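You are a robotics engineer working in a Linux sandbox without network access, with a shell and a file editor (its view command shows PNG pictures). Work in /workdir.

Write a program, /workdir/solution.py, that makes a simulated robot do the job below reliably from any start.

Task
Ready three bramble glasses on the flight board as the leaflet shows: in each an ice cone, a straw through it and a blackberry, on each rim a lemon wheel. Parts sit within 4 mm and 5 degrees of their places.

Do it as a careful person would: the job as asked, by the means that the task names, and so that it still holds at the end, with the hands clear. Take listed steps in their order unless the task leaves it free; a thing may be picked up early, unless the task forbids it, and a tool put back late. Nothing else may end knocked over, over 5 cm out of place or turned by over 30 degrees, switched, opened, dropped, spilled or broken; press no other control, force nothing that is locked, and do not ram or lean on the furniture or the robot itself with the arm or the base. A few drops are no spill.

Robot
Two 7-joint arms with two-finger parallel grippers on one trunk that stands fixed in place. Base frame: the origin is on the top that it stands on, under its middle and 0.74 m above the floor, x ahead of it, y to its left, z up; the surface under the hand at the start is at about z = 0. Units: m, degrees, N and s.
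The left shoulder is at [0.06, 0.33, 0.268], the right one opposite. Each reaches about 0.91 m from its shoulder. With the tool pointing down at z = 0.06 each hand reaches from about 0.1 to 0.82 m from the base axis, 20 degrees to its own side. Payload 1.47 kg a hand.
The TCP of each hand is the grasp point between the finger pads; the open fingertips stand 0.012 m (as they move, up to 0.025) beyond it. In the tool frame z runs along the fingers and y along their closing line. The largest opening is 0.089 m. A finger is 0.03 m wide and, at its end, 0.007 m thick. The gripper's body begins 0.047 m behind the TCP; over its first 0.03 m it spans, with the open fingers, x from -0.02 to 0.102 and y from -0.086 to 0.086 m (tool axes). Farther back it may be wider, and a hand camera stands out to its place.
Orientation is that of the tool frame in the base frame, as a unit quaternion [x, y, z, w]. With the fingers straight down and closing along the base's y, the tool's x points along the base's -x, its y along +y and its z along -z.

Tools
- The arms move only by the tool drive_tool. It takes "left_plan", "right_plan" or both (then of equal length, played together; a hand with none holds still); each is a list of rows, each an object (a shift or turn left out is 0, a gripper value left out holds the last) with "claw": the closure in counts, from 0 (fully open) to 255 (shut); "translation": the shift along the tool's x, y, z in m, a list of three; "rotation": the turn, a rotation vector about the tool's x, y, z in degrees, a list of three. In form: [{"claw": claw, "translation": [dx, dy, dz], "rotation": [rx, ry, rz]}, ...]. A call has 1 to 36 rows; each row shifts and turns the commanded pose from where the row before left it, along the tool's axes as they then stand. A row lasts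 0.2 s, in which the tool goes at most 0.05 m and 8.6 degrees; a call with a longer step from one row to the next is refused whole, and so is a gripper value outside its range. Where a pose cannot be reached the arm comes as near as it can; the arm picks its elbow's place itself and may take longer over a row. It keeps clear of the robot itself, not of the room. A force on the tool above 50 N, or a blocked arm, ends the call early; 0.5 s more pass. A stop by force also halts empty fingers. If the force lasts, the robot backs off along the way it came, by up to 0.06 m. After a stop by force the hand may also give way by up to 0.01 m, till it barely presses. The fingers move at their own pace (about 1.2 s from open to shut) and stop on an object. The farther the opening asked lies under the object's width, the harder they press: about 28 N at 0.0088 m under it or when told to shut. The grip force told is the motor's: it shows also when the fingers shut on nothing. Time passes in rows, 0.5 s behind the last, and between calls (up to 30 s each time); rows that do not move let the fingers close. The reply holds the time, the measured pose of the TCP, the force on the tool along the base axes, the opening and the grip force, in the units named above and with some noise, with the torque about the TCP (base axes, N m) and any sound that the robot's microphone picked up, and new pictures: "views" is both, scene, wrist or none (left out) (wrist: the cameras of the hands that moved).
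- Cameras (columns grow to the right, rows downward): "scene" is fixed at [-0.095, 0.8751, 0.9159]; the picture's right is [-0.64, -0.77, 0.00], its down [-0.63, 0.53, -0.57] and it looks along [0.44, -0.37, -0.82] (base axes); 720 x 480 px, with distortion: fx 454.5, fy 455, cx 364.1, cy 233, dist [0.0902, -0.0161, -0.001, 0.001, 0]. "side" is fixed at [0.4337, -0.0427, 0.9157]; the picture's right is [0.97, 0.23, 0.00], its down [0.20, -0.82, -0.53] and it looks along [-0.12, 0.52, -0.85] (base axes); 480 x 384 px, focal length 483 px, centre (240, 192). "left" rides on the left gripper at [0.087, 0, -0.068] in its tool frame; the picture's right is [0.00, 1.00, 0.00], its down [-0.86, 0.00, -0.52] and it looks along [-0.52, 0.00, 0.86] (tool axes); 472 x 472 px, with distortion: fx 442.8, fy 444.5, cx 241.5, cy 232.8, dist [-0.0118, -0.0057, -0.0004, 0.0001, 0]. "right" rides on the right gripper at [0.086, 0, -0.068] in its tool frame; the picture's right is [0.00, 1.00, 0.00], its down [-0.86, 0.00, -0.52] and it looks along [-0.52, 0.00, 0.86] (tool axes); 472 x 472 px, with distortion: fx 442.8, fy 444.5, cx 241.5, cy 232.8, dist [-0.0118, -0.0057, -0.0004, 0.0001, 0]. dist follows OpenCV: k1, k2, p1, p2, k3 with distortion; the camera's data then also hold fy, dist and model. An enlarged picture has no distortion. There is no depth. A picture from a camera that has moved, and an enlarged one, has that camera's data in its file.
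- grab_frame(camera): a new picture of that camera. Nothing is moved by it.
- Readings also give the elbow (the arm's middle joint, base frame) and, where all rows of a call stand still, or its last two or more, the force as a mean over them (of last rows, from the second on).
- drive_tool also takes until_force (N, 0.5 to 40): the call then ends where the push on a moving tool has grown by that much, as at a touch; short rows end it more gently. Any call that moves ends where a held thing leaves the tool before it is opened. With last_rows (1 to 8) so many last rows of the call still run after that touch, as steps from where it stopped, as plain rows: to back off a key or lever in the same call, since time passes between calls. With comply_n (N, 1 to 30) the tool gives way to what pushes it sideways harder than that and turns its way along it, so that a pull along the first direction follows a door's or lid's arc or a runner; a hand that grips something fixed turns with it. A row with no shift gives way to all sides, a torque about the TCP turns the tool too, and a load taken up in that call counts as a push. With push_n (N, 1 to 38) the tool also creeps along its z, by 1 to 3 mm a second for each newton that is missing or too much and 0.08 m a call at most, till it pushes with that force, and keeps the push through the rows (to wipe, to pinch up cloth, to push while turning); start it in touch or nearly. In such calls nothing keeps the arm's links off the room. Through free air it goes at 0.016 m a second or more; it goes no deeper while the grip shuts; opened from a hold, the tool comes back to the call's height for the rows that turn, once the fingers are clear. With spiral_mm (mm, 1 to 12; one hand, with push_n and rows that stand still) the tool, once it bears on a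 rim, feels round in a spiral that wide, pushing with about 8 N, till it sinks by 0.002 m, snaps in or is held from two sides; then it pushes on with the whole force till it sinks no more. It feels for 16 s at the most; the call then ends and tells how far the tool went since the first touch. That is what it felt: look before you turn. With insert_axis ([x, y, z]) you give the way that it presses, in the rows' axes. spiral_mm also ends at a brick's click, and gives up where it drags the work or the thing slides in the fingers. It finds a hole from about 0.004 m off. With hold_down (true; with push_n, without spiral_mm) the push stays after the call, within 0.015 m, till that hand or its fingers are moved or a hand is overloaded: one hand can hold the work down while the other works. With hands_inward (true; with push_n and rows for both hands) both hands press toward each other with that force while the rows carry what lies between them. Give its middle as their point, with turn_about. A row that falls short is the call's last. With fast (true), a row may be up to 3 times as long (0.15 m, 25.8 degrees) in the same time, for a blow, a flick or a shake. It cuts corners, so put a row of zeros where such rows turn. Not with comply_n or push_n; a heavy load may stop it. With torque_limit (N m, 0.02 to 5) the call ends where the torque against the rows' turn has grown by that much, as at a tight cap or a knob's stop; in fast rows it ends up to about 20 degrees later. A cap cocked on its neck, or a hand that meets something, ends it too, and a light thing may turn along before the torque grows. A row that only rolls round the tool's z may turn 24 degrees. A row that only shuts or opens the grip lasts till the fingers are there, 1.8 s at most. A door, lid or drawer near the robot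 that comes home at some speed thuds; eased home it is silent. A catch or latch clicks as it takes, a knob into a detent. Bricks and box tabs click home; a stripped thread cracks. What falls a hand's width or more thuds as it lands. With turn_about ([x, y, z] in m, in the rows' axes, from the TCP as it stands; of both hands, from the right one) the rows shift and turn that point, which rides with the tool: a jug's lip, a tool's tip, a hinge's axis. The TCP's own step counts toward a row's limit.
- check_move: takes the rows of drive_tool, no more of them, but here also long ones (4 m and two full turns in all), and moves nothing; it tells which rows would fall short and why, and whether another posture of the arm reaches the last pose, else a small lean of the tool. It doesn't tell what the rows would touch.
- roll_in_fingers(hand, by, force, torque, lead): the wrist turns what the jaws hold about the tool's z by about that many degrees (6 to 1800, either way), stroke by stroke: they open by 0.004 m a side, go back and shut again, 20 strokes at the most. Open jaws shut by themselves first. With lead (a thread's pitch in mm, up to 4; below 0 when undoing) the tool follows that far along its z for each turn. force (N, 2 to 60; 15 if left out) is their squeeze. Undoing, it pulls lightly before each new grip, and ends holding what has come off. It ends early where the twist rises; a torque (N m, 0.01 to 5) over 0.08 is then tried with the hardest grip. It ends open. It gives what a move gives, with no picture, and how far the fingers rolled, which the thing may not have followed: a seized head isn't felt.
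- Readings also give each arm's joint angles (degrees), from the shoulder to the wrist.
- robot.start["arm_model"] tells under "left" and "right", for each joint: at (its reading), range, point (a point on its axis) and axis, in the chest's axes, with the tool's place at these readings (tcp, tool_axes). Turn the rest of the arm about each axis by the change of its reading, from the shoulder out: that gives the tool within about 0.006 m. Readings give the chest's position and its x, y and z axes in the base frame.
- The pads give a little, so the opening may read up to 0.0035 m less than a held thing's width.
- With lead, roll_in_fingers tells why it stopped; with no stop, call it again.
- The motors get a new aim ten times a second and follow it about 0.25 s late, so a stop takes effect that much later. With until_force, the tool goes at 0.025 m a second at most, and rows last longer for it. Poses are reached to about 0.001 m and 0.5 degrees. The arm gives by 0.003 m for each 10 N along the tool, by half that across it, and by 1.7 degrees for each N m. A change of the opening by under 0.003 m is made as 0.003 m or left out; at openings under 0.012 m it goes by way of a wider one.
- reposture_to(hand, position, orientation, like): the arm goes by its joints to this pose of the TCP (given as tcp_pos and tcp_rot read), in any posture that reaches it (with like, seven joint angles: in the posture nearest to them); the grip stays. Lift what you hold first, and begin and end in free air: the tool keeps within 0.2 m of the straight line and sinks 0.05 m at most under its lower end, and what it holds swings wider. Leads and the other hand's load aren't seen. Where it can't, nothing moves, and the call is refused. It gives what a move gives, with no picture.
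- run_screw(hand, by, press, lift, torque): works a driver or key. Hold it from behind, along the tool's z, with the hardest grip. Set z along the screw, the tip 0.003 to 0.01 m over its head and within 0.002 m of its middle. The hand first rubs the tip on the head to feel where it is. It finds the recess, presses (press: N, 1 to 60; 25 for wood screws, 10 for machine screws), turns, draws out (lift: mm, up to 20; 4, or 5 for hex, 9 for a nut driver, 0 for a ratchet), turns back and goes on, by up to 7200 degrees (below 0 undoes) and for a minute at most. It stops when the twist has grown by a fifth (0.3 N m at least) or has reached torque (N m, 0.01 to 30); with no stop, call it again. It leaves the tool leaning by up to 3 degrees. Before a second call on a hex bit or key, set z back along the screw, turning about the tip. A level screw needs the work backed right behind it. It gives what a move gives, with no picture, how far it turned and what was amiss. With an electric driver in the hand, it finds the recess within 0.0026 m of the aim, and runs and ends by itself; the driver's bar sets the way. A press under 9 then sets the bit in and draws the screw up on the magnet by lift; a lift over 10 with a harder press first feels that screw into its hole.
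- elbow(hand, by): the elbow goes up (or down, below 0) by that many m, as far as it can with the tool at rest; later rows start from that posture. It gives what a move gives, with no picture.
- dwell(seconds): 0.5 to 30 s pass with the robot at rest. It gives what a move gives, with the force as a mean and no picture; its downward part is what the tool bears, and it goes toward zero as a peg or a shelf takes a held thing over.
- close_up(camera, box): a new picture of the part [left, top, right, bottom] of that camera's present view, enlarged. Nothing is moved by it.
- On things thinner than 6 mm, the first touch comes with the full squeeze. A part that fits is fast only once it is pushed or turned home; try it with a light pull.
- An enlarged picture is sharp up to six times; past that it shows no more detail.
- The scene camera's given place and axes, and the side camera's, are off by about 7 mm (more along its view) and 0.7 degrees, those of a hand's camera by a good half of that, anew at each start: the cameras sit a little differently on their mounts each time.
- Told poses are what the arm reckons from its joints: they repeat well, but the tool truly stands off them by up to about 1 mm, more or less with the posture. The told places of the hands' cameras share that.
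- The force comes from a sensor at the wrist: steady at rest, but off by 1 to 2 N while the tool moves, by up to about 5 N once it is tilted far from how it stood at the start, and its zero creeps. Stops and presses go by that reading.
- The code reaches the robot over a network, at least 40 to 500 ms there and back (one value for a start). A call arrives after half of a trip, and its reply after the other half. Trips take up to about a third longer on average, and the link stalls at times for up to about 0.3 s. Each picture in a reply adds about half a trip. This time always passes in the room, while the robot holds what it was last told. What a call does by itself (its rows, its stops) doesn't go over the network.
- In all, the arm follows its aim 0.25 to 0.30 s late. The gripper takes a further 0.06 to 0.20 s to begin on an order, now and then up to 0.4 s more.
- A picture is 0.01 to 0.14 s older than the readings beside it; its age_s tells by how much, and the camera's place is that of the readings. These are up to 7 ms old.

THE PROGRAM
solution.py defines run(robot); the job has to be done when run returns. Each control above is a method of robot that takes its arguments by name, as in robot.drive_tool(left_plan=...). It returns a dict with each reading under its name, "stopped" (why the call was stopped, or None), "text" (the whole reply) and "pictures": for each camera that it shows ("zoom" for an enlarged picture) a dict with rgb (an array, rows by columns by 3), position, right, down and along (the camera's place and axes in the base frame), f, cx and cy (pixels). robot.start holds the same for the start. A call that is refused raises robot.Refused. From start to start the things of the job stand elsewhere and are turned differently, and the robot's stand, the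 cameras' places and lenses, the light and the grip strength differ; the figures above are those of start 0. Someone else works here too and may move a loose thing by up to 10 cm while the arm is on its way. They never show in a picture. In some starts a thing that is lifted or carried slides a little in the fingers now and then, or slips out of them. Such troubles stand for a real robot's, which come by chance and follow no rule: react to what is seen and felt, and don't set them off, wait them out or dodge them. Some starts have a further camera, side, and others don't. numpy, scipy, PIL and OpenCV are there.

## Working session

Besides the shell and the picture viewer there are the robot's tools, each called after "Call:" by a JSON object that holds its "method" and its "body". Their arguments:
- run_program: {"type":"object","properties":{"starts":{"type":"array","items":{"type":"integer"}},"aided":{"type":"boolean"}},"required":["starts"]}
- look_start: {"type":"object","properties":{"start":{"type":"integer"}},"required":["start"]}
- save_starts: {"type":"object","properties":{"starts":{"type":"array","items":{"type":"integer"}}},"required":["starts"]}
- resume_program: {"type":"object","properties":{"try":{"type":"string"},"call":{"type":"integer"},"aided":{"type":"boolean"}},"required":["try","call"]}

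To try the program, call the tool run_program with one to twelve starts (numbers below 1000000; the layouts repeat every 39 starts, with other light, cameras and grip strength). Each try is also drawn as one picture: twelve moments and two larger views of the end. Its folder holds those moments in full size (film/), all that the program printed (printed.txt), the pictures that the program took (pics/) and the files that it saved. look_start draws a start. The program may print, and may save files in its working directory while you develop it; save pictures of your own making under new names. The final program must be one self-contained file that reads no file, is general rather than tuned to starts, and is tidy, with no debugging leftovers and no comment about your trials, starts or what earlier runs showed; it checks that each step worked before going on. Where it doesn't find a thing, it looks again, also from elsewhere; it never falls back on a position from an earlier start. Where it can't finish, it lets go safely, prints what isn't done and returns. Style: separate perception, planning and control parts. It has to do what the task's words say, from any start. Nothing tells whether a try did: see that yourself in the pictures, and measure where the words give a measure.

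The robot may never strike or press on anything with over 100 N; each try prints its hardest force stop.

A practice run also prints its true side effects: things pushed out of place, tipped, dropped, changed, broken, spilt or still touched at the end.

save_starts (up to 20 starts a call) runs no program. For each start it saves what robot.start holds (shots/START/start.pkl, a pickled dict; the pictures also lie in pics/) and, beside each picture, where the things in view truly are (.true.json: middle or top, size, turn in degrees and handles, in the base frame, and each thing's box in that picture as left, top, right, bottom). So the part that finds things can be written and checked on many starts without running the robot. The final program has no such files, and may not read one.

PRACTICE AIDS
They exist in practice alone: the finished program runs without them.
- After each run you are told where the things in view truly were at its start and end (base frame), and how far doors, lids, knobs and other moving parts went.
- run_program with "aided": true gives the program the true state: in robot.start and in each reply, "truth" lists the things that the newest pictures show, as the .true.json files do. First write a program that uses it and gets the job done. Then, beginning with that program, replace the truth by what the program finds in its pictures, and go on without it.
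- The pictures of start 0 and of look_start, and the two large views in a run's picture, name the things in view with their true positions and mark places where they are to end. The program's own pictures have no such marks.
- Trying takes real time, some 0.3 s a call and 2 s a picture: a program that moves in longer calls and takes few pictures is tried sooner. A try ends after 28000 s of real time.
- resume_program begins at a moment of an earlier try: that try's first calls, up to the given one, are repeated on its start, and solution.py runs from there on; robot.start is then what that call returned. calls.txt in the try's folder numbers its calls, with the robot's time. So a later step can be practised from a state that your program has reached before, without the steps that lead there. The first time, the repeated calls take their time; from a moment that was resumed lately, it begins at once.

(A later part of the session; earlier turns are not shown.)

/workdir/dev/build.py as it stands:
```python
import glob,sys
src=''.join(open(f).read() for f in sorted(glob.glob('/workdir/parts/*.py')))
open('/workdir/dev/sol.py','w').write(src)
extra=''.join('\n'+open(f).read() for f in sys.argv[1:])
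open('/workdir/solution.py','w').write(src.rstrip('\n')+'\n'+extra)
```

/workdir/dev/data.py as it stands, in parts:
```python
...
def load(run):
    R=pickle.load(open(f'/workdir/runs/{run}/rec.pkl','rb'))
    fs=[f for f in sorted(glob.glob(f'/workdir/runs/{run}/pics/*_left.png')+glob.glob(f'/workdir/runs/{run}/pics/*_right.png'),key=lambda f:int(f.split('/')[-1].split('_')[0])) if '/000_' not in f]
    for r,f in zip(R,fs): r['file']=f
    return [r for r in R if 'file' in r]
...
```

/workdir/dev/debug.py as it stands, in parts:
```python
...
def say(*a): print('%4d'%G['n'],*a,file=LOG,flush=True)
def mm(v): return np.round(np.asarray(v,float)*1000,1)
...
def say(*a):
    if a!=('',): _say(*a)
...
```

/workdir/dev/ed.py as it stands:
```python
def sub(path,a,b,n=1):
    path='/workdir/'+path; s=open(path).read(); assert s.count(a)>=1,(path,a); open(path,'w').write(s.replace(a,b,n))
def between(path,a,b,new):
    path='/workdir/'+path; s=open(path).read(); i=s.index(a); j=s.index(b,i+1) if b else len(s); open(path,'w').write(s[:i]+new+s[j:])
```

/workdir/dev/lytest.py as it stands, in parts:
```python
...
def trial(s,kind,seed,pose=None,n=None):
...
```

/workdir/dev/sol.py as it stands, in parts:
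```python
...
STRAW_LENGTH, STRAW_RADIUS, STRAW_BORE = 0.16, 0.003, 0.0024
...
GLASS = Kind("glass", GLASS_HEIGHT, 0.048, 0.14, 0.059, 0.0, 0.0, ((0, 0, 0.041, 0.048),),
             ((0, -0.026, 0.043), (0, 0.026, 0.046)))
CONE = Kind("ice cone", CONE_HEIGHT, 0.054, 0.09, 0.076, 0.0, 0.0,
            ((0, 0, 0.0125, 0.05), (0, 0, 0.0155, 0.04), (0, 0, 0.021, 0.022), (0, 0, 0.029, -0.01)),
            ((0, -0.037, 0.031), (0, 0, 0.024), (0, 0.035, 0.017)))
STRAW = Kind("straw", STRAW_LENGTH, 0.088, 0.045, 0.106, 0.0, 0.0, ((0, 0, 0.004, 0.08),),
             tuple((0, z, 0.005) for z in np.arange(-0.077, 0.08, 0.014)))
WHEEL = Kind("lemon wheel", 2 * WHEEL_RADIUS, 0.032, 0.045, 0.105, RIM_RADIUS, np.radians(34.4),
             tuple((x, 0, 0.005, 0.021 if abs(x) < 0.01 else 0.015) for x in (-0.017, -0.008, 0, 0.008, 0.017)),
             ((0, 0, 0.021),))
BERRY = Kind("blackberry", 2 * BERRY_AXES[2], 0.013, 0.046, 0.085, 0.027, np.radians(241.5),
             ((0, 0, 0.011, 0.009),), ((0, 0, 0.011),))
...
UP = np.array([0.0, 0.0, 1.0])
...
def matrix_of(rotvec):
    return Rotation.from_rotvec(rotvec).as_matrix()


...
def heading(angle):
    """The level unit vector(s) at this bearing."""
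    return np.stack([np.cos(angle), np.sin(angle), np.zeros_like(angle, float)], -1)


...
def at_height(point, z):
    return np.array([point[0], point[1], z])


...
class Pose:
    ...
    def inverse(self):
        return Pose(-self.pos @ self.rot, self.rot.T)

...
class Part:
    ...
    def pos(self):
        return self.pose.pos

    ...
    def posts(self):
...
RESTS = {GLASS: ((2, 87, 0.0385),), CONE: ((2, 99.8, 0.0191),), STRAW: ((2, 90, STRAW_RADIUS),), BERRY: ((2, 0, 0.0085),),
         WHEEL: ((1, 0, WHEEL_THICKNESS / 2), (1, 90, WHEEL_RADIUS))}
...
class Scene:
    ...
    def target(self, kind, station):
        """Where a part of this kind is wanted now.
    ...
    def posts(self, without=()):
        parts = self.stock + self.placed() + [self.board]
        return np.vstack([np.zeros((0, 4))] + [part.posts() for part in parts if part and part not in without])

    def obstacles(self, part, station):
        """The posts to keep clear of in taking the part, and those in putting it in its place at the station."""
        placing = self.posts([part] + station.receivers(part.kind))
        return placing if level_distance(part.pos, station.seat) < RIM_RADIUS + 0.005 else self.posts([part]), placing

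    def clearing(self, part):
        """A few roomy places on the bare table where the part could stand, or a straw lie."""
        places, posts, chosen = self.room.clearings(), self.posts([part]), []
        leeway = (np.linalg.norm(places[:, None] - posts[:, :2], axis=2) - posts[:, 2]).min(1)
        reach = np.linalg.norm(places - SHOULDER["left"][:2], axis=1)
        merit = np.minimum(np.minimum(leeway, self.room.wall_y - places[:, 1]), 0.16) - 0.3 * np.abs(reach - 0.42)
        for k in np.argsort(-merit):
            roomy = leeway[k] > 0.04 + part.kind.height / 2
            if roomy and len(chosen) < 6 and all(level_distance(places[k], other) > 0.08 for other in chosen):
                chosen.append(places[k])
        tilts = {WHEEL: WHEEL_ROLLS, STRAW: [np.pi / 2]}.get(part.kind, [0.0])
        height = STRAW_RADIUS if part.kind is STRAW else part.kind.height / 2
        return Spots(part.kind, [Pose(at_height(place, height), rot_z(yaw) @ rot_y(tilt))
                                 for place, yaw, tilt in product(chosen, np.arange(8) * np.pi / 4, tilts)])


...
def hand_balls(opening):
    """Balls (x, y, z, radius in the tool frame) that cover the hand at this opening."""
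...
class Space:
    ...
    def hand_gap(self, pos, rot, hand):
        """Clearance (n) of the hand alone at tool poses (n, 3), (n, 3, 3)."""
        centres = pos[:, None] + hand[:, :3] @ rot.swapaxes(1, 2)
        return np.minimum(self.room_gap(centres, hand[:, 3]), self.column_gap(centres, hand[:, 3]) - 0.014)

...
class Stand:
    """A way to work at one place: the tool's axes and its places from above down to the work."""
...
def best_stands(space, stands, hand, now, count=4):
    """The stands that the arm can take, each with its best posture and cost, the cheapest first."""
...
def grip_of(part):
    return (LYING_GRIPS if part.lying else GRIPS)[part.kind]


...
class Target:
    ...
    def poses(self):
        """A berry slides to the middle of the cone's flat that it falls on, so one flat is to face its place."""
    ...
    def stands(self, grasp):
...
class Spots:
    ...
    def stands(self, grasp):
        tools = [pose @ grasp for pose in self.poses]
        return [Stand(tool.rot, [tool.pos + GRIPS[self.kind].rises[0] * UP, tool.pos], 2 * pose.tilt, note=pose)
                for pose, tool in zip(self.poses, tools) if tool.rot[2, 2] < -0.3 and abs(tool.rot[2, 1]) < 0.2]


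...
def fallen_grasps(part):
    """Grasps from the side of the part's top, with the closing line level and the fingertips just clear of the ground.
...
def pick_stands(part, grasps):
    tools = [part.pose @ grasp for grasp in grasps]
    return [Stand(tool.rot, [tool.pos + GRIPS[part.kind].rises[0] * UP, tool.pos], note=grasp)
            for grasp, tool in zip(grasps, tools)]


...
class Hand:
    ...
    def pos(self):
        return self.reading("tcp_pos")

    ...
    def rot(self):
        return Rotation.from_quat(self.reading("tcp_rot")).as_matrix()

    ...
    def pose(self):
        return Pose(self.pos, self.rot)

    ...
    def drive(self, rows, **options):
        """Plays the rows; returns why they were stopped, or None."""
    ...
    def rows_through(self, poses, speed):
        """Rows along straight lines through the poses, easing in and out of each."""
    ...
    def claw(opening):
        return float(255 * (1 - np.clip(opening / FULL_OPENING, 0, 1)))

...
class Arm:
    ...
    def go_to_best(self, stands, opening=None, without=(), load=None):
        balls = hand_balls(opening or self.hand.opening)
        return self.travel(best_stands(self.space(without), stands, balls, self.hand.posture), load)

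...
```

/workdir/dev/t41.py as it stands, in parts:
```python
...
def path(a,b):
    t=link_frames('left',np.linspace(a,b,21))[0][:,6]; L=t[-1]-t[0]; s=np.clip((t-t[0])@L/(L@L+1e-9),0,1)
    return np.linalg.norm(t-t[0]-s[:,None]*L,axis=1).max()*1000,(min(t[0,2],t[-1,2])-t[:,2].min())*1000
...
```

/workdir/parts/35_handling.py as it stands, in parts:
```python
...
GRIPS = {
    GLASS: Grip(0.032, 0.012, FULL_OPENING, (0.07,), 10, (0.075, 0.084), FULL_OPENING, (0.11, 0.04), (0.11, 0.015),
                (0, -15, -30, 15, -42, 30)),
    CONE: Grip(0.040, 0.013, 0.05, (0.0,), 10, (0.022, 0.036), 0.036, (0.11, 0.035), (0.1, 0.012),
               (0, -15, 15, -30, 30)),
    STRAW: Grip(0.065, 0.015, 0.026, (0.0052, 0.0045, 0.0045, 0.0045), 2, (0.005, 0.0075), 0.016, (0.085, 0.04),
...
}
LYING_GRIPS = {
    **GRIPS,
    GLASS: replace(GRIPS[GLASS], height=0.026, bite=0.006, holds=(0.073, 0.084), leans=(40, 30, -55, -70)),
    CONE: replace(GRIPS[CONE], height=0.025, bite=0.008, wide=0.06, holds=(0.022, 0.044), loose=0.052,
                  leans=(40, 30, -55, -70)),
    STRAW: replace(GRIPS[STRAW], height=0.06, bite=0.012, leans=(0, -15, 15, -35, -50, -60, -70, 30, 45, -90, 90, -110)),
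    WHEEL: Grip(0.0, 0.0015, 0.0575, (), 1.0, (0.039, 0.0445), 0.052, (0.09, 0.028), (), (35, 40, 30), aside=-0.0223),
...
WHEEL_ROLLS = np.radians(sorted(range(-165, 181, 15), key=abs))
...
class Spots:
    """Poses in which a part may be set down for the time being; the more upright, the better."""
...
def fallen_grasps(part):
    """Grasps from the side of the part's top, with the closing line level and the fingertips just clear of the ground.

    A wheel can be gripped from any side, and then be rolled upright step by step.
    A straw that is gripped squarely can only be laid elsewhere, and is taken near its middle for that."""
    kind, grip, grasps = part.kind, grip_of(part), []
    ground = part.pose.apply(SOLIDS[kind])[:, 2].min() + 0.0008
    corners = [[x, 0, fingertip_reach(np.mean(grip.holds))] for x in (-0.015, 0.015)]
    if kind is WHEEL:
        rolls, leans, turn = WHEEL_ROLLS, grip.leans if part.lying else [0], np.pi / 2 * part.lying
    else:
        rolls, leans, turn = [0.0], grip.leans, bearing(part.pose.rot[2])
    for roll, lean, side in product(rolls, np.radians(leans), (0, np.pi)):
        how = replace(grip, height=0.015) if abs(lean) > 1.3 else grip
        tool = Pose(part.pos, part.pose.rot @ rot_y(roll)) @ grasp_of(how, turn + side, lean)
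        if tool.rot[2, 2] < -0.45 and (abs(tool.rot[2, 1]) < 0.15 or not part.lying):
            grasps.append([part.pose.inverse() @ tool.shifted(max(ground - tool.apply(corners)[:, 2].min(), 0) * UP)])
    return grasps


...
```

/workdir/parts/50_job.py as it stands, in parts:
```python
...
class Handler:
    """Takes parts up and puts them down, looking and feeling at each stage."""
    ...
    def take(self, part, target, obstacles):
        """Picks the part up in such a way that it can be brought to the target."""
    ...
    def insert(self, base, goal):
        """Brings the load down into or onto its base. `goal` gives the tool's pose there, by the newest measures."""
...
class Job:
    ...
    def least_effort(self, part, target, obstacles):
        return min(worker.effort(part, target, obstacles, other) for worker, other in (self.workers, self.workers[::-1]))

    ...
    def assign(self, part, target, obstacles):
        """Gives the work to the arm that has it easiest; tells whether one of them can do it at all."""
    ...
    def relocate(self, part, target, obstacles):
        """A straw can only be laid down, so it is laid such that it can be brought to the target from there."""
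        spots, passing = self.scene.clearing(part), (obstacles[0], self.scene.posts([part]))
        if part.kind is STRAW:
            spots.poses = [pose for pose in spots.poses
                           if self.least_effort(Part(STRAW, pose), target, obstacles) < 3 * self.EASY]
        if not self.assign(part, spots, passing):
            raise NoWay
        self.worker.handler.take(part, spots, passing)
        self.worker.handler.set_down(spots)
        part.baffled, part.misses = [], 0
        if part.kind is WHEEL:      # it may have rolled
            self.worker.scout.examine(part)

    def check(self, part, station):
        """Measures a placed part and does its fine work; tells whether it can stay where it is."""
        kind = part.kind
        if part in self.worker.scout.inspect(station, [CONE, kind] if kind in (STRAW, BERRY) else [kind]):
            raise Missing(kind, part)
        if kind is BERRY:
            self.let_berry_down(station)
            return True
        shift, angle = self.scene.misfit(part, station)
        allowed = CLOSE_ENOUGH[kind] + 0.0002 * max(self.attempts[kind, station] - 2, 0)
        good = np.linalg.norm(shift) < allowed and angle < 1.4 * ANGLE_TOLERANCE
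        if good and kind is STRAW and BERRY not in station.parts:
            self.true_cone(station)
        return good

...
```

```bash
cd /workdir/dev && cat > t47.py <<'E'
from lytest import *
import lytest
def dbg(part,target,pick_space,place_space,now):
    grip=grip_of(part); out=[]
    for grasps in fallen_grasps(part):
        st=pick_stands(part,grasps); s=st[0]; hb=hand_balls(grip.wide)
        hg=pick_space.hand_gap(np.linspace(*s.path,5),np.array([s.rot]),hb).min()
        picks=best_stands(pick_space,st,hb,now)
        pl=best_stands(place_space,target.stands(grasps[0]),hand_balls(grip.loose),now,count=1)
        out.append('[l%d z%.2f hg %.0f pick %d place %d]'%(np.degrees(np.arcsin(-s.rot[2,0])),s.rot[2,2],hg*1000,len(picks),len(pl)))
    if pick_space.side=='left' or part.kind is CONE: print('   ',pick_space.side[0],*out)
    return []
sol.plan_pick=dbg
_r=range
lytest.range=lambda n,*a:_r(1) if n==6 else _r(n,*a)
for k,S in ((GLASS,(0,3,6,8,16)),(CONE,(3,5,9,11,13,15))):
    for s in S: trial(s,k,s)
E
python3 t47.py | cut -c1-260
```

```text
    l [l-46 z-0.68 hg -87 pick 0 place 1] [l-56 z-0.54 hg -111 pick 0 place 1] [l32 z-0.85 hg -48 pick 0 place 1] [l16 z-0.96 hg -23 pick 0 place 1]
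0 0 glass [0.53 0.8 ] mouth 6 wall 1.01 FAIL <l:[trial, bring]> 0s
    l [l-46 z-0.68 hg -9 pick 0 place 1] [l-56 z-0.54 hg -23 pick 0 place 1] [l32 z-0.85 hg -17 pick 0 place 1] [l16 z-0.96 hg -8 pick 0 place 1]
3 3 glass [0.44 0.43] mouth -150 wall 0.68 FAIL <l:[trial, bring]> 1s
    l [l-46 z-0.68 hg -3 pick 0 place 1] [l-56 z-0.54 hg -2 pick 0 place 1] [l32 z-0.85 hg -5 pick 0 place 1] [l16 z-0.96 hg -5 pick 0 place 1]
6 6 glass [0.39 0.75] mouth 44 wall 1.04 FAIL <l:[trial, bring]> 1s
    l [l-46 z-0.68 hg -49 pick 0 place 1] [l-56 z-0.54 hg -52 pick 0 place 1] [l32 z-0.85 hg -43 pick 0 place 1] [l16 z-0.96 hg -36 pick 0 place 1]
8 8 glass [0.42 0.46] mouth 158 wall 0.53 FAIL <l:[trial, bring]> 1s
    l [l-46 z-0.68 hg -79 pick 0 place 1] [l-56 z-0.54 hg -92 pick 0 place 1] [l32 z-0.85 hg -68 pick 0 place 1] [l16 z-0.96 hg -58 pick 0 place 1]
16 16 glass [0.22 0.51] mouth 126 wall 0.58 FAIL <l:[trial, bring]> 2s
    l [l-59 z-0.50 hg -19 pick 0 place 1] [l44 z-0.71 hg -28 pick 0 place 1] [l29 z-0.87 hg -23 pick 0 place 1]
    r [l-59 z-0.50 hg -19 pick 0 place 1] [l44 z-0.71 hg -28 pick 0 place 1] [l29 z-0.87 hg -23 pick 0 place 1]
3 3 ice cone [ 0.46 -0.09] mouth -150 wall 0.68 FAIL <l:[trial, bring]> 1s
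    l [l-59 z-0.50 hg -49 pick 0 place 1] [l44 z-0.71 hg -36 pick 0 place 1] [l29 z-0.87 hg -35 pick 0 place 1]
    r [l-59 z-0.50 hg -49 pick 0 place 1] [l44 z-0.71 hg -36 pick 0 place 1] [l29 z-0.87 hg -35 pick 0 place 1]
5 5 ice cone [ 0.34 -0.25] mouth 103 wall 0.48 FAIL <l:[trial, bring]> 1s
    l [l-59 z-0.50 hg -48 pick 0 place 1] [l44 z-0.71 hg -27 pick 0 place 1] [l29 z-0.87 hg -21 pick 0 place 1]
    r [l-59 z-0.50 hg -48 pick 0 place 1] [l44 z-0.71 hg -27 pick 0 place 1] [l29 z-0.87 hg -21 pick 0 place 1]
9 9 ice cone [ 0.33 -0.27] mouth -79 wall 0.49 FAIL <l:[trial, bring]> 1s
    l [l-59 z-0.50 hg -32 pick 0 place 1] [l44 z-0.71 hg -26 pick 0 place 1] [l29 z-0.87 hg -7 pick 0 place 1]
    r [l-59 z-0.50 hg -32 pick 0 place 1] [l44 z-0.71 hg -26 pick 0 place 1] [l29 z-0.87 hg -7 pick 0 place 1]
11 11 ice cone [ 0.2  -0.27] mouth 10 wall 0.50 FAIL <l:[trial, bring]> 1s
    l [l-59 z-0.50 hg -12 pick 0 place 1] [l44 z-0.71 hg -15 pick 0 place 1] [l29 z-0.87 hg -17 pick 0 place 1]
    r [l-59 z-0.50 hg -12 pick 0 place 1] [l44 z-0.71 hg -15 pick 0 place 1] [l29 z-0.87 hg -17 pick 0 place 1]
13 13 ice cone [ 0.43 -0.22] mouth -138 wall 0.50 FAIL <l:[trial, bring]> 1s
    l [l-59 z-0.50 hg -49 pick 0 place 1] [l44 z-0.71 hg -27 pick 0 place 1] [l29 z-0.87 hg -26 pick 0 place 1]
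    r [l-59 z-0.50 hg -49 pick 0 place 1] [l44 z-0.71 hg -27 pick 0 place 1] [l29 z-0.87 hg -26 pick 0 place 1]
15 15 ice cone [ 0.11 -0.06] mouth 16 wall 0.54 FAIL <l:[trial, bring]> 1s
```

```bash
cd /workdir && cp -r parts parts_bak_072 && cat dev/ed.py && python3 - <<'E'
import sys; sys.path.insert(0,'dev')
from ed import *
sub('parts/35_handling.py','''    GLASS: replace(GRIPS[GLASS], height=0.026, bite=0.006, holds=(0.073, 0.084), leans=(40, 30, -55, -70)),
    CONE: replace(GRIPS[CONE], height=0.025, bite=0.008, wide=0.06, holds=(0.022, 0.044), loose=0.052,
                  leans=(40, 30, -55, -70)),
''','''    GLASS: replace(GRIPS[GLASS], height=0.026, bite=0.006, holds=(0.071, 0.084), leans=STEEP_LEANS),
    CONE: replace(GRIPS[CONE], height=0.025, bite=0.008, wide=0.06, holds=(0.022, 0.048), loose=0.054, leans=STEEP_LEANS),
''')
sub('parts/35_handling.py','''LYING_GRIPS = {''','''STEEP_LEANS = (40, 30, -55, -70, -90, 90, -105, 105, 70, -120, 120)
LYING_GRIPS = {''')
sub('parts/35_handling.py','''    A straw that is gripped squarely can only be laid elsewhere, and is taken near its middle for that."""''','''    A long part that is gripped squarely can only be laid elsewhere, and is taken by its middle for that."""''')
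sub('parts/35_handling.py','''how = replace(grip, height=0.015) if abs(lean) > 1.3 else grip''','''how = replace(grip, height=0.0) if abs(lean) > 1.3 else grip''')
between('parts/35_handling.py','''    def clearing(self, part):''','''        places, posts, chosen''','''    def clearing(self, part, lying=False):
        """A few roomy places on the bare table where the part could stand, or lie."""
''') if False else None
sub('parts/35_handling.py','''    def clearing(self, part):
        """A few roomy places on the bare table where the part could stand, or a straw lie."""''','''    def clearing(self, part, lying=False):
        """A few roomy places on the bare table where the part could stand, or lie. A straw cannot stand."""''')
sub('parts/35_handling.py','''        tilts = {WHEEL: WHEEL_ROLLS, STRAW: [np.pi / 2]}.get(part.kind, [0.0])
        height = STRAW_RADIUS if part.kind is STRAW else part.kind.height / 2
''','''        _, tilt, height = RESTS[part.kind][0] if lying or part.kind is STRAW else (2, 0, part.kind.height / 2)
        tilts = WHEEL_ROLLS if part.kind is WHEEL else [np.radians(tilt)]
''')
sub('parts/50_job.py','''        """A straw can only be laid down, so it is laid such that it can be brought to the target from there."""
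        spots, passing = self.scene.clearing(part), (obstacles[0], self.scene.posts([part]))
        if part.kind is STRAW:
            spots.poses = [pose for pose in spots.poses
                           if self.least_effort(Part(STRAW, pose), target, obstacles) < 3 * self.EASY]
        if not self.assign(part, spots, passing):
            raise NoWay
''','''        """Stands the part on a clearing. Where that cannot be, lays it such that the next grip can take it farther."""
        spots, passing = self.scene.clearing(part), (obstacles[0], self.scene.posts([part]))
        if part.kind is STRAW or not self.assign(part, spots, passing):
            if part.kind in (WHEEL, BERRY) or part.upright and part.kind is not STRAW:
                raise NoWay
            onward = (target, obstacles) if part.kind is STRAW else (spots, passing)
            spots = Spots(part.kind, [pose for pose in self.scene.clearing(part, lying=True).poses
                                      if self.least_effort(Part(part.kind, pose), *onward) < 3 * self.EASY])
            if not self.assign(part, spots, passing):
                raise NoWay
''')
E
python3 dev/build.py; cd dev; (timeout 570 python3 lytest.py g 0 20 > /tmp/g.txt 2>&1 &  timeout 570 python3 lytest.py c 0 20 > /tmp/c.txt 2>&1; wait); sed -E 's/( <l:\[trial, bring\]>)+/ NOWAY/' /tmp/g.txt /tmp/c.txt | cut -c1-170
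```

```text
def sub(path,a,b,n=1):
    path='/workdir/'+path; s=open(path).read(); assert s.count(a)>=1,(path,a); open(path,'w').write(s.replace(a,b,n))
def between(path,a,b,new):
    path='/workdir/'+path; s=open(path).read(); i=s.index(a); j=s.index(b,i+1) if b else len(s); open(path,'w').write(s[:i]+new+s[j:])
0 0 glass [0.53 0.8 ] mouth 6 wall 1.01 FAIL NOWAY 1s
1 1 glass [0.16 0.73] mouth -61 wall 0.84 OK SETDOWN l-15 2s
2 2 glass [0.58 0.28] mouth 33 wall 0.49 FAIL NOWAY 0s
3 3 glass [0.44 0.43] mouth -150 wall 0.68 FAIL NOWAY 1s
4 4 glass [0.49 0.86] mouth 29 wall 0.95 FAIL NOWAY 1s
5 5 glass [0.29 0.42] mouth 103 wall 0.48 FAIL NOWAY 1s
6 6 glass [0.39 0.75] mouth 44 wall 1.04 FAIL NOWAY 0s
7 7 glass [0.36 0.93] mouth 92 wall 1.04 FAIL NOWAY 1s
8 8 glass [0.42 0.46] mouth 158 wall 0.53 FAIL NOWAY 0s
9 9 glass [0.32 0.28] mouth -79 wall 0.49 OK SETDOWN l0 3s
10 10 glass [0.46 0.34] mouth 54 wall 0.49 OK SETDOWN l-30 5s
11 11 glass [0.54 0.27] mouth -136 wall 0.50 FAIL NOWAY 0s
12 12 glass [0.25 0.46] mouth -118 wall 0.53 OK SETDOWN r-15 3s
13 13 glass [0.44 0.28] mouth 94 wall 0.50 OK SETDOWN l0 2s
14 14 glass [0.14 0.21] mouth -9 wall 0.47 OK SETDOWN l0 4s
15 15 glass [0.39 0.49] mouth 16 wall 0.54 FAIL NOWAY 0s
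16 16 glass [0.22 0.51] mouth 126 wall 0.58 FAIL NOWAY 1s
17 17 glass [0.45 0.88] mouth 133 wall 1.00 FAIL NOWAY 1s
18 18 glass [0.07 0.59] mouth -127 wall 0.74 FAIL NOWAY 1s
19 19 glass [0.26 0.84] mouth -78 wall 1.05 OK SETDOWN l0 2s
7 of 20
0 0 ice cone [0.53 0.32] mouth 6 wall 1.01 FAIL NOWAY 1s
1 1 ice cone [0.25 0.17] mouth -61 wall 0.84 OK SETDOWN l0 3s
2 2 ice cone [ 0.26 -0.28] mouth 33 wall 0.49 OK SETDOWN l0 4s
3 3 ice cone [ 0.46 -0.09] mouth -150 wall 0.68 FAIL NOWAY 2s
4 4 ice cone [0.51 0.22] mouth 29 wall 0.95 FAIL NOWAY 0s
5 5 ice cone [ 0.34 -0.25] mouth 103 wall 0.48 FAIL NOWAY 1s
6 6 ice cone [0.27 0.39] mouth 135 wall 1.04 OK SETDOWN l0 3s
7 7 ice cone [0.4  0.18] mouth 81 wall 1.04 OK SETDOWN l0 3s
8 8 ice cone [ 0.37 -0.04] mouth -75 wall 0.53 OK SETDOWN l0 3s
9 9 ice cone [ 0.33 -0.27] mouth -79 wall 0.49 FAIL NOWAY 2s
10 10 ice cone [ 0.48 -0.28] mouth 54 wall 0.49 FAIL NOWAY 1s
11 11 ice cone [ 0.2  -0.27] mouth 10 wall 0.50 OK SETDOWN l0 3s
12 12 ice cone [ 0.42 -0.03] mouth 65 wall 0.53 OK SETDOWN l0 4s
13 13 ice cone [ 0.43 -0.22] mouth -138 wall 0.50 FAIL NOWAY 2s
14 14 ice cone [ 0.25 -0.31] mouth -50 wall 0.47 FAIL NOWAY 1s
15 15 ice cone [ 0.11 -0.06] mouth 16 wall 0.54 FAIL NOWAY 1s
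16 16 ice cone [ 0.38 -0.12] mouth -44 wall 0.58 FAIL NOWAY 1s
17 17 ice cone [0.41 0.27] mouth 133 wall 1.00 OK SETDOWN l0 3s
18 18 ice cone [ 0.28 -0.02] mouth -127 wall 0.74 FAIL NOWAY 1s
19 19 ice cone [0.3  0.26] mouth -78 wall 1.05 FAIL NOWAY 2s
8 of 20Traceback (most recent call last):
  File "<stdin>", line 16, in <module>
  File "/workdir/dev/ed.py", line 2, in sub
    path='/workdir/'+path; s=open(path).read(); assert s.count(a)>=1,(path,a); open(path,'w').write(s.replace(a,b,n))
                                                       ^^^^^^^^^^^^^
AssertionError: ('/workdir/parts/35_handling.py', '    def clearing(self, part):\n        """A few roomy places on the bare table where the part could stand, or a straw lie."""')
```

```bash
cd /workdir && python3 - <<'E'
import sys; sys.path.insert(0,'dev')
from ed import *
sub('parts/26_scene.py','''    def clearing(self, part):
        """A few roomy places on the bare table where the part could stand, or a straw lie."""''','''    def clearing(self, part, lying=False):
        """A few roomy places on the bare table where the part could stand, or lie. A straw cannot stand."""''')
sub('parts/26_scene.py','''        tilts = {WHEEL: WHEEL_ROLLS, STRAW: [np.pi / 2]}.get(part.kind, [0.0])
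        height = STRAW_RADIUS if part.kind is STRAW else part.kind.height / 2
''','''        _, tilt, height = RESTS[part.kind][0] if lying or part.kind is STRAW else (2, 0, part.kind.height / 2)
        tilts = WHEEL_ROLLS if part.kind is WHEEL else [np.radians(tilt)]
''')
sub('parts/50_job.py','''        """A straw can only be laid down, so it is laid such that it can be brought to the target from there."""
        spots, passing = self.scene.clearing(part), (obstacles[0], self.scene.posts([part]))
        if part.kind is STRAW:
            spots.poses = [pose for pose in spots.poses
                           if self.least_effort(Part(STRAW, pose), target, obstacles) < 3 * self.EASY]
        if not self.assign(part, spots, passing):
            raise NoWay
''','''        """Stands the part on a clearing. Where that cannot be, lays it such that the next grip can take it farther."""
        spots, passing = self.scene.clearing(part), (obstacles[0], self.scene.posts([part]))
        if part.kind is STRAW or not self.assign(part, spots, passing):
            if part.kind in (WHEEL, BERRY) or part.upright and part.kind is not STRAW:
                raise NoWay
            onward = (target, obstacles) if part.kind is STRAW else (spots, passing)
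            spots = Spots(part.kind, [pose for pose in self.scene.clearing(part, lying=True).poses
                                      if self.least_effort(Part(part.kind, pose), *onward) < 3 * self.EASY])
            if not self.assign(part, spots, passing):
                raise NoWay
''')
E
python3 dev/build.py; cd dev; (timeout 570 python3 lytest.py g 0 20 > /tmp/g.txt 2>&1 &  timeout 570 python3 lytest.py c 0 20 > /tmp/c.txt 2>&1; wait); sed -E 's/( <l:\[trial, bring\]>)+/ NOWAY/' /tmp/g.txt /tmp/c.txt | cut -c1-170
```

```text
0 0 glass [0.53 0.8 ] mouth 6 wall 1.01 OK SETDOWN SETDOWN l0 11s
1 1 glass [0.16 0.73] mouth -61 wall 0.84 OK SETDOWN l-15 2s
2 2 glass [0.58 0.28] mouth 33 wall 0.49 FAIL NOWAY 180s
3 3 glass [0.44 0.43] mouth -150 wall 0.68 OK SETDOWN SETDOWN l0 18s
4 4 glass [0.49 0.86] mouth 29 wall 0.95 OK SETDOWN SETDOWN l0 12s
5 5 glass [0.29 0.42] mouth 103 wall 0.48 OK SETDOWN SETDOWN l0 25s
6 6 glass [0.39 0.75] mouth 44 wall 1.04 FAIL NOWAY 41s
7 7 glass [0.36 0.93] mouth 92 wall 1.04 OK SETDOWN SETDOWN l0 9s
8 8 glass [0.42 0.46] mouth 158 wall 0.53 FAIL NOWAY 116s
9 9 glass [0.32 0.28] mouth -79 wall 0.49 OK SETDOWN l0 2s
10 10 glass [0.46 0.34] mouth 54 wall 0.49 OK SETDOWN l-30 4s
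11 11 glass [0.54 0.27] mouth -136 wall 0.50 FAIL NOWAY 73s
12 12 glass [0.25 0.46] mouth -118 wall 0.53 OK SETDOWN r-15 2s
13 13 glass [0.44 0.28] mouth 94 wall 0.50 OK SETDOWN l0 1s
14 14 glass [0.14 0.21] mouth -9 wall 0.47 OK SETDOWN l0 3s
0 0 ice cone [0.53 0.32] mouth 6 wall 1.01 OK SETDOWN SETDOWN l0 11s
1 1 ice cone [0.25 0.17] mouth -61 wall 0.84 OK SETDOWN l0 3s
2 2 ice cone [ 0.26 -0.28] mouth 33 wall 0.49 OK SETDOWN l0 4s
3 3 ice cone [ 0.46 -0.09] mouth -150 wall 0.68 OK SETDOWN SETDOWN l15 15s
4 4 ice cone [0.51 0.22] mouth 29 wall 0.95 FAIL NOWAY 84s
5 5 ice cone [ 0.34 -0.25] mouth 103 wall 0.48 OK SETDOWN SETDOWN l0 23s
6 6 ice cone [0.27 0.39] mouth 135 wall 1.04 OK SETDOWN l0 3s
7 7 ice cone [0.4  0.18] mouth 81 wall 1.04 OK SETDOWN l0 2s
8 8 ice cone [ 0.37 -0.04] mouth -75 wall 0.53 OK SETDOWN l0 3s
9 9 ice cone [ 0.33 -0.27] mouth -79 wall 0.49 OK SETDOWN SETDOWN l0 17s
10 10 ice cone [ 0.48 -0.28] mouth 54 wall 0.49 OK SETDOWN SETDOWN f30 r-30 24s
11 11 ice cone [ 0.2  -0.27] mouth 10 wall 0.50 OK SETDOWN NOWAY SETDOWN SETDOWN <r:[trial, bring]> SETDOWN SETDOWN <r:[trial, bring]> SETDOWN SETDOWN l1 7s
12 12 ice cone [ 0.42 -0.03] mouth 65 wall 0.53 OK SETDOWN l0 4s
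13 13 ice cone [ 0.43 -0.22] mouth -138 wall 0.50 OK SETDOWN SETDOWN l0 17s
14 14 ice cone [ 0.25 -0.31] mouth -50 wall 0.47 OK SETDOWN SETDOWN l0 18s
15 15 ice cone [ 0.11 -0.06] mouth 16 wall 0.54 FAIL NOWAY 81s
16 16 ice cone [ 0.38 -0.12] mouth -44 wall 0.58 OK SETDOWN SETDOWN l0 19s
17 17 ice cone [0.41 0.27] mouth 133 wall 1.00 OK SETDOWN l0 3s
18 18 ice cone [ 0.28 -0.02] mouth -127 wall 0.74 OK SETDOWN SETDOWN l0 13s
19 19 ice cone [0.3  0.26] mouth -78 wall 1.05 OK SETDOWN SETDOWN l0 11s
18 of 20
```

```bash
cd /workdir && python3 - <<'E'
import sys; sys.path.insert(0,'dev')
from ed import *
between('parts/50_job.py','''        """Stands the part on a clearing. Where''','''        self.worker.handler.take(part, spots, passing)''','''        """Stands the part on a clearing; a long part that cannot be stood up is laid there."""
        spots, passing = self.scene.clearing(part), (obstacles[0], self.scene.posts([part]))
        if part.kind is STRAW:
            spots = self.lying_spots(part, target, obstacles)
        elif part.kind in (GLASS, CONE) and part.lying and self.least_effort(part, spots, passing) == np.inf:
            spots = self.lying_spots(part, spots, passing)
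        if not self.assign(part, spots, passing):
            raise NoWay
''')
sub('parts/50_job.py','''    def check(self, part, station):''','''    def lying_spots(self, part, target, obstacles):
        """Where the part could be laid such that a new grip can bring it to the target."""
        return Spots(part.kind, [pose for pose in self.scene.clearing(part, lying=True).poses
                                 if self.least_effort(Part(part.kind, pose), target, obstacles) < 3 * self.EASY])

    def check(self, part, station):''')
E
cat dev/only.py
cat > dev/tip.py <<'E'
TIP={GLASS:(1,),CONE:(2,)}
_put=Handler.put; G['puts']=Counter()
def put(self,station):
    k=self.load.kind; G['puts'][k]+=1; hand=self.hand
    if G['puts'][k] in TIP.get(k,()):
        rng=np.random.default_rng(int(hand.pos[0]*1e5)); o=self.origin.pos; poses=[]
        for _ in range(40):
            c=Pose(at_height(o+rng.uniform(0,.08)*heading(rng.uniform(0,6.3)),.075),matrix_of(np.radians(42)*heading(rng.uniform(0,6.3)))@self.load.pose.rot)
            poses.append(c)
        st=[Stand((p@self.held.inverse()).rot,[(p@self.held.inverse()).pos+.08*UP,(p@self.held.inverse()).pos],rng.uniform(0,2)) for p in poses]
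        s=self.arm.go_to_best(st,self.grip.wide,load=self.load)
        rows=hand.rows_through([(s.path[-1],s.rot)],.1); rows[-1]['claw']=Hand.claw(self.grip.wide)
        say('DROP test',k.name,mm(s.path[-1])); hand.drive(rows+[{}]*12); raise Dropped
    return _put(self,station)
Handler.put=put
_ns=Job.next_step
def ns(self):
    r=_ns(self)
    return r if r and r[0] in (GLASS,CONE) else None
Job.next_step=ns
Job.garnish_effort=lambda s,d:0
E
python3 dev/build.py dev/debug.py dev/tip.py
```

```text
KINDS_ONLY=(GLASS,)
_ns=Job.next_step
def ns(self):
    r=_ns(self); return r if r and r[0] in KINDS_ONLY else None
Job.next_step=ns; Job.garnish_effort=lambda s,d:0; Job.undone=lambda s:[]
trace(Handler,'shift_glass',before=lambda s,shift,e:('  SHIFTG',mm(shift)))
_insp=Scout.inspect
def insp(self,st,kinds):
    r=_insp(self,st,kinds); T=G['truth']; b=[t for t in T if t['name']=='flight board']; g=[t for t in T if t['name']=='serving glass']
    if b and g:
        b=b[0]; g=min(g,key=lambda t:level_distance(t['centre'],st.seat)); s=min((b['centre']+i*SEAT_PITCH*heading(self.scene.board.pose.yaw) for i in (-1,0,1)),key=lambda p:level_distance(p,st.seat))
        print(st.index,mm(self.scene.misfit(st.parts[GLASS],st)[0][:2]),mm((g['centre']-s)[:2]).round(),end=' | ')
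    return r
Scout.inspect=insp
```

Call:
{"method": "run_program", "body": {"starts": [32,3,4,9,13,17], "aided": true}}

```text
start 32: the program ran to its end; ended at 896 s after 634 calls; force stops 0; side effects: none; picture: runs/073_start32/film.png
truly, at the start (base frame, m): flight board middle [0.169, 0.049, 0.009], turned -96.0 degrees; serving glass middle [0.227, 0.325, 0.048], turned -107.0 degrees; ice cone middle [0.291, -0.222, 0.054], turned -86.0 degrees; purple straw middle [0.402, -0.348, 0.088], turned -74.0 degrees; garnish blackberry middle [0.444, -0.007, 0.013], turned -6.0 degrees; lemon wheel middle [0.43, 0.159, 0.032], turned 9.0 degrees; serving glass middle [0.389, 0.261, 0.048], turned 68.0 degrees; ice cone middle [0.381, -0.215, 0.054], turned -16.0 degrees; purple straw middle [0.445, -0.336, 0.088], turned -74.0 degrees; garnish blackberry middle [0.448, -0.053, 0.013], turned 3.0 degrees; lemon wheel middle [0.437, 0.114, 0.032], turned 9.0 degrees; serving glass middle [0.384, 0.41, 0.048], turned -46.0 degrees; ice cone middle [0.471, -0.209, 0.054], turned 54.0 degrees; purple straw middle [0.489, -0.323, 0.088], turned -74.0 degrees; garnish blackberry middle [0.451, -0.099, 0.013], turned 12.0 degrees; lemon wheel middle [0.444, 0.07, 0.032], turned 9.0 degrees
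truly, at the end (base frame, m): flight board middle [0.169, 0.048, 0.009], turned -96.0 degrees; serving glass middle [0.181, 0.159, 0.059], turned -106.0 degrees; ice cone middle [0.185, 0.158, 0.076], turned -19.0 degrees; purple straw middle [0.402, -0.348, 0.088], turned -74.0 degrees; garnish blackberry middle [0.444, -0.007, 0.013], turned -6.0 degrees; lemon wheel middle [0.43, 0.159, 0.032], turned 9.0 degrees; serving glass middle [0.169, 0.048, 0.059], turned 60.0 degrees; ice cone middle [0.171, 0.047, 0.076], turned 41.0 degrees; purple straw middle [0.445, -0.336, 0.088], turned -74.0 degrees; garnish blackberry middle [0.448, -0.053, 0.013], turned 3.0 degrees; lemon wheel middle [0.437, 0.114, 0.032], turned 9.0 degrees; serving glass middle [0.157, -0.06, 0.059], turned -69.0 degrees; ice cone middle [0.159, -0.061, 0.076], turned 11.0 degrees; purple straw middle [0.489, -0.323, 0.088], turned -74.0 degrees; garnish blackberry middle [0.451, -0.099, 0.013], turned 12.0 degrees; lemon wheel middle [0.444, 0.07, 0.032], turned 9.0 degrees
Not done: the straw of seat 1 is missing; the lemon wheel of seat 1 is missing; the blackberry of seat 1 is missing; the straw of seat 2 is missing; the lemon wheel of seat 2 is missing; the blackberry of seat 2 is missing; the straw of seat 3 is missing; the lemon wheel of seat 3 is missing; the blackberry of seat 3 is missing.

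start 3: the program ran to its end; ended at 722 s after 549 calls; force stops 0; side effects: none; picture: runs/073_start3/film.png
truly, at the start (base frame, m): flight board middle [0.268, 0.226, 0.009], turned 90.0 degrees; serving glass middle [0.089, 0.462, 0.048], turned 22.0 degrees; ice cone middle [0.255, -0.021, 0.054], turned -92.0 degrees; purple straw middle [0.264, -0.154, 0.088], turned -70.0 degrees; garnish blackberry middle [0.387, 0.176, 0.013], turned 15.0 degrees; lemon wheel middle [0.443, 0.359, 0.032], turned -16.0 degrees; serving glass middle [0.419, 0.491, 0.048], turned -44.0 degrees; ice cone middle [0.345, -0.025, 0.054], turned -22.0 degrees; purple straw middle [0.306, -0.138, 0.088], turned -70.0 degrees; garnish blackberry middle [0.407, 0.135, 0.013], turned 24.0 degrees; lemon wheel middle [0.43, 0.316, 0.032], turned -16.0 degrees; serving glass middle [0.254, 0.528, 0.048], turned -88.0 degrees; ice cone middle [0.435, -0.029, 0.054], turned 48.0 degrees; purple straw middle [0.348, -0.123, 0.088], turned -70.0 degrees; garnish blackberry middle [0.426, 0.093, 0.013], turned 33.0 degrees; lemon wheel middle [0.417, 0.273, 0.032], turned -16.0 degrees
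truly, at the end (base frame, m): flight board middle [0.268, 0.226, 0.009], turned 90.0 degrees; serving glass middle [0.268, 0.226, 0.059], turned -124.0 degrees; ice cone middle [0.27, 0.338, 0.076], turned -74.0 degrees; purple straw middle [0.264, -0.154, 0.088], turned -70.0 degrees; garnish blackberry middle [0.387, 0.176, 0.013], turned 15.0 degrees; lemon wheel middle [0.443, 0.359, 0.032], turned -16.0 degrees; serving glass middle [0.268, 0.117, 0.059], turned -104.0 degrees; ice cone middle [0.273, 0.226, 0.076], turned 75.0 degrees; purple straw middle [0.306, -0.138, 0.088], turned -70.0 degrees; garnish blackberry middle [0.407, 0.135, 0.013], turned 24.0 degrees; lemon wheel middle [0.43, 0.316, 0.032], turned -16.0 degrees; serving glass middle [0.267, 0.337, 0.059], turned 148.0 degrees; ice cone middle [0.272, 0.116, 0.076], turned 46.0 degrees; purple straw middle [0.348, -0.123, 0.088], turned -70.0 degrees; garnish blackberry middle [0.426, 0.093, 0.013], turned 33.0 degrees; lemon wheel middle [0.417, 0.273, 0.032], turned -16.0 degrees
Not done: the straw of seat 1 is missing; the lemon wheel of seat 1 is missing; the blackberry of seat 1 is missing; the straw of seat 2 is missing; the lemon wheel of seat 2 is missing; the blackberry of seat 2 is missing; the straw of seat 3 is missing; the lemon wheel of seat 3 is missing; the blackberry of seat 3 is missing.

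start 4: the program ran to its end; ended at 3938 s after 2226 calls; force stops 0; side effects: fl cone0 on the floor; picture: runs/073_start4/film.png
truly, at the start (base frame, m): flight board middle [0.169, 0.519, 0.009], turned -162.0 degrees; serving glass middle [0.188, 0.879, 0.048], turned -179.0 degrees; ice cone middle [0.226, 0.24, 0.054], turned -93.0 degrees; purple straw middle [0.141, 0.104, 0.088], turned -106.0 degrees; garnish blackberry middle [0.401, 0.458, 0.013], turned -5.0 degrees; lemon wheel middle [0.408, 0.645, 0.032], turned 2.0 degrees; serving glass middle [0.338, 0.745, 0.048], turned -42.0 degrees; ice cone middle [0.316, 0.235, 0.054], turned -23.0 degrees; purple straw middle [0.184, 0.091, 0.088], turned -106.0 degrees; garnish blackberry middle [0.406, 0.412, 0.013], turned 4.0 degrees; lemon wheel middle [0.41, 0.6, 0.032], turned 2.0 degrees; serving glass middle [0.392, 0.874, 0.048], turned 80.0 degrees; ice cone middle [0.406, 0.231, 0.054], turned 47.0 degrees; purple straw middle [0.227, 0.078, 0.088], turned -106.0 degrees; garnish blackberry middle [0.41, 0.366, 0.013], turned 13.0 degrees; lemon wheel middle [0.412, 0.555, 0.032], turned 2.0 degrees
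truly, at the end (base frame, m): flight board middle [0.17, 0.518, 0.009], turned -161.0 degrees; serving glass middle [0.066, 0.482, 0.059], turned -82.0 degrees; ice cone middle [0.043, 0.332, -0.72], turned 24.0 degrees; purple straw middle [0.141, 0.104, 0.088], turned -106.0 degrees; garnish blackberry middle [0.401, 0.458, 0.013], turned -5.0 degrees; lemon wheel middle [0.408, 0.645, 0.032], turned 2.0 degrees; serving glass middle [0.169, 0.518, 0.059], turned -120.0 degrees; ice cone middle [0.065, 0.479, 0.076], turned 65.0 degrees; purple straw middle [0.184, 0.091, 0.088], turned -106.0 degrees; garnish blackberry middle [0.406, 0.412, 0.013], turned 4.0 degrees; lemon wheel middle [0.41, 0.6, 0.032], turned 2.0 degrees; serving glass middle [0.273, 0.553, 0.059], turned 105.0 degrees; ice cone middle [0.169, 0.515, 0.076], turned 65.0 degrees; purple straw middle [0.227, 0.078, 0.088], turned -106.0 degrees; garnish blackberry middle [0.41, 0.366, 0.013], turned 13.0 degrees; lemon wheel middle [0.412, 0.555, 0.032], turned 2.0 degrees
Not done: the glass of seat 1 is not seen to be in its place; the ice cone of seat 1 is missing; the straw of seat 1 is missing; the lemon wheel of seat 1 is missing; the blackberry of seat 1 is missing; the ice cone of seat 2 is missing; the straw of seat 2 is missing; the lemon wheel of seat 2 is missing; the blackberry of seat 2 is missing; the ice cone of seat 3 is missing; the straw of seat 3 is missing; the lemon wheel of seat 3 is missing; the blackberry of seat 3 is missing.

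start 9: the program ran to its end; ended at 968 s after 648 calls; force stops 0; side effects: none; picture: runs/073_start9/film.png
truly, at the start (base frame, m): flight board middle [0.215, 0.028, 0.009], turned 112.0 degrees; serving glass middle [0.25, 0.277, 0.048], turned -73.0 degrees; ice cone middle [0.3, -0.22, 0.054], turned -90.0 degrees; purple straw middle [0.402, -0.328, 0.088], turned -108.0 degrees; garnish blackberry middle [0.435, 0.005, 0.013], turned -19.0 degrees; lemon wheel middle [0.38, 0.197, 0.032], turned 2.0 degrees; serving glass middle [0.375, 0.328, 0.048], turned -72.0 degrees; ice cone middle [0.39, -0.22, 0.054], turned -20.0 degrees; purple straw middle [0.445, -0.341, 0.088], turned -108.0 degrees; garnish blackberry middle [0.428, -0.041, 0.013], turned -10.0 degrees; lemon wheel middle [0.381, 0.152, 0.032], turned 2.0 degrees; serving glass middle [0.511, 0.439, 0.048], turned -73.0 degrees; ice cone middle [0.48, -0.22, 0.054], turned 50.0 degrees; purple straw middle [0.488, -0.355, 0.088], turned -108.0 degrees; garnish blackberry middle [0.421, -0.086, 0.013], turned -1.0 degrees; lemon wheel middle [0.382, 0.107, 0.032], turned 2.0 degrees
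truly, at the end (base frame, m): flight board middle [0.215, 0.028, 0.009], turned 112.0 degrees; serving glass middle [0.174, 0.13, 0.059], turned -57.0 degrees; ice cone middle [0.177, 0.13, 0.076], turned 8.0 degrees; purple straw middle [0.402, -0.328, 0.088], turned -108.0 degrees; garnish blackberry middle [0.435, 0.005, 0.013], turned -19.0 degrees; lemon wheel middle [0.38, 0.197, 0.032], turned 2.0 degrees; serving glass middle [0.215, 0.028, 0.059], turned -95.0 degrees; ice cone middle [0.218, 0.027, 0.076], turned -21.0 degrees; purple straw middle [0.445, -0.341, 0.088], turned -108.0 degrees; garnish blackberry middle [0.428, -0.041, 0.013], turned -10.0 degrees; lemon wheel middle [0.381, 0.152, 0.032], turned 2.0 degrees; serving glass middle [0.256, -0.074, 0.059], turned -145.0 degrees; ice cone middle [0.258, -0.074, 0.076], turned -21.0 degrees; purple straw middle [0.488, -0.355, 0.088], turned -108.0 degrees; garnish blackberry middle [0.421, -0.086, 0.013], turned -1.0 degrees; lemon wheel middle [0.382, 0.107, 0.032], turned 2.0 degrees
Not done: the straw of seat 1 is missing; the lemon wheel of seat 1 is missing; the blackberry of seat 1 is missing; the straw of seat 2 is missing; the lemon wheel of seat 2 is missing; the blackberry of seat 2 is missing; the straw of seat 3 is missing; the lemon wheel of seat 3 is missing; the blackberry of seat 3 is missing.

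start 13: the program ran to its end; ended at 813 s after 606 calls; force stops 0; side effects: none; picture: runs/073_start13/film.png
truly, at the start (base frame, m): flight board middle [0.239, 0.056, 0.009], turned 108.0 degrees; serving glass middle [0.219, 0.318, 0.048], turned -91.0 degrees; ice cone middle [0.199, -0.212, 0.054], turned -89.0 degrees; purple straw middle [0.386, -0.314, 0.088], turned -122.0 degrees; garnish blackberry middle [0.418, 0.012, 0.013], turned -18.0 degrees; lemon wheel middle [0.444, 0.174, 0.032], turned -22.0 degrees; serving glass middle [0.458, 0.285, 0.048], turned -55.0 degrees; ice cone middle [0.289, -0.21, 0.054], turned -19.0 degrees; purple straw middle [0.425, -0.338, 0.088], turned -122.0 degrees; garnish blackberry middle [0.412, -0.033, 0.013], turned -9.0 degrees; lemon wheel middle [0.427, 0.133, 0.032], turned -22.0 degrees; serving glass middle [0.38, 0.415, 0.048], turned 19.0 degrees; ice cone middle [0.379, -0.209, 0.054], turned 51.0 degrees; purple straw middle [0.463, -0.361, 0.088], turned -122.0 degrees; garnish blackberry middle [0.406, -0.079, 0.013], turned 0.0 degrees; lemon wheel middle [0.41, 0.091, 0.032], turned -22.0 degrees
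truly, at the end (base frame, m): flight board middle [0.239, 0.055, 0.009], turned 108.0 degrees; serving glass middle [0.205, 0.162, 0.059], turned -92.0 degrees; ice cone middle [0.208, 0.162, 0.076], turned -26.0 degrees; purple straw middle [0.386, -0.314, 0.088], turned -122.0 degrees; garnish blackberry middle [0.418, 0.012, 0.013], turned -18.0 degrees; lemon wheel middle [0.444, 0.174, 0.032], turned -22.0 degrees; serving glass middle [0.237, 0.056, 0.059], turned -82.0 degrees; ice cone middle [0.273, -0.048, 0.076], turned 96.0 degrees; purple straw middle [0.425, -0.338, 0.088], turned -122.0 degrees; garnish blackberry middle [0.412, -0.033, 0.013], turned -9.0 degrees; lemon wheel middle [0.427, 0.133, 0.032], turned -22.0 degrees; serving glass middle [0.271, -0.048, 0.059], turned -8.0 degrees; ice cone middle [0.241, 0.056, 0.076], turned 94.0 degrees; purple straw middle [0.463, -0.361, 0.088], turned -122.0 degrees; garnish blackberry middle [0.406, -0.079, 0.013], turned 0.0 degrees; lemon wheel middle [0.41, 0.091, 0.032], turned -22.0 degrees
Not done: the straw of seat 1 is missing; the lemon wheel of seat 1 is missing; the blackberry of seat 1 is missing; the straw of seat 2 is missing; the lemon wheel of seat 2 is missing; the blackberry of seat 2 is missing; the straw of seat 3 is missing; the lemon wheel of seat 3 is missing; the blackberry of seat 3 is missing.

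start 17: the program ran to its end; ended at 787 s after 566 calls; force stops 0; side effects: none; picture: runs/073_start17/film.png
truly, at the start (base frame, m): flight board middle [0.214, 0.549, 0.009], turned 23.0 degrees; serving glass middle [0.265, 0.783, 0.048], turned 107.0 degrees; ice cone middle [0.284, 0.284, 0.054], turned -87.0 degrees; purple straw middle [0.245, 0.13, 0.088], turned -72.0 degrees; garnish blackberry middle [0.461, 0.491, 0.013], turned -6.0 degrees; lemon wheel middle [0.447, 0.662, 0.032], turned 6.0 degrees; serving glass middle [0.468, 0.771, 0.048], turned -139.0 degrees; ice cone middle [0.374, 0.289, 0.054], turned -17.0 degrees; purple straw middle [0.288, 0.144, 0.088], turned -72.0 degrees; garnish blackberry middle [0.464, 0.445, 0.013], turned 3.0 degrees; lemon wheel middle [0.452, 0.617, 0.032], turned 6.0 degrees; serving glass middle [0.505, 0.897, 0.048], turned 98.0 degrees; ice cone middle [0.464, 0.294, 0.054], turned 53.0 degrees; purple straw middle [0.331, 0.158, 0.088], turned -72.0 degrees; garnish blackberry middle [0.467, 0.4, 0.013], turned 12.0 degrees; lemon wheel middle [0.457, 0.572, 0.032], turned 6.0 degrees
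truly, at the end (base frame, m): flight board middle [0.214, 0.55, 0.009], turned 23.0 degrees; serving glass middle [0.113, 0.508, 0.059], turned -13.0 degrees; ice cone middle [0.113, 0.506, 0.076], turned -21.0 degrees; purple straw middle [0.245, 0.13, 0.088], turned -72.0 degrees; garnish blackberry middle [0.461, 0.491, 0.013], turned -6.0 degrees; lemon wheel middle [0.447, 0.662, 0.032], turned 6.0 degrees; serving glass middle [0.214, 0.551, 0.059], turned -54.0 degrees; ice cone middle [0.216, 0.547, 0.076], turned 10.0 degrees; purple straw middle [0.288, 0.144, 0.088], turned -72.0 degrees; garnish blackberry middle [0.464, 0.445, 0.013], turned 3.0 degrees; lemon wheel middle [0.452, 0.617, 0.032], turned 6.0 degrees; serving glass middle [0.314, 0.592, 0.059], turned 64.0 degrees; ice cone middle [0.315, 0.59, 0.076], turned 99.0 degrees; purple straw middle [0.331, 0.158, 0.088], turned -72.0 degrees; garnish blackberry middle [0.467, 0.4, 0.013], turned 12.0 degrees; lemon wheel middle [0.457, 0.572, 0.032], turned 6.0 degrees
Not done: the straw of seat 1 is missing; the lemon wheel of seat 1 is missing; the blackberry of seat 1 is missing; the straw of seat 2 is missing; the lemon wheel of seat 2 is missing; the blackberry of seat 2 is missing; the straw of seat 3 is missing; the lemon wheel of seat 3 is missing; the blackberry of seat 3 is missing.
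```

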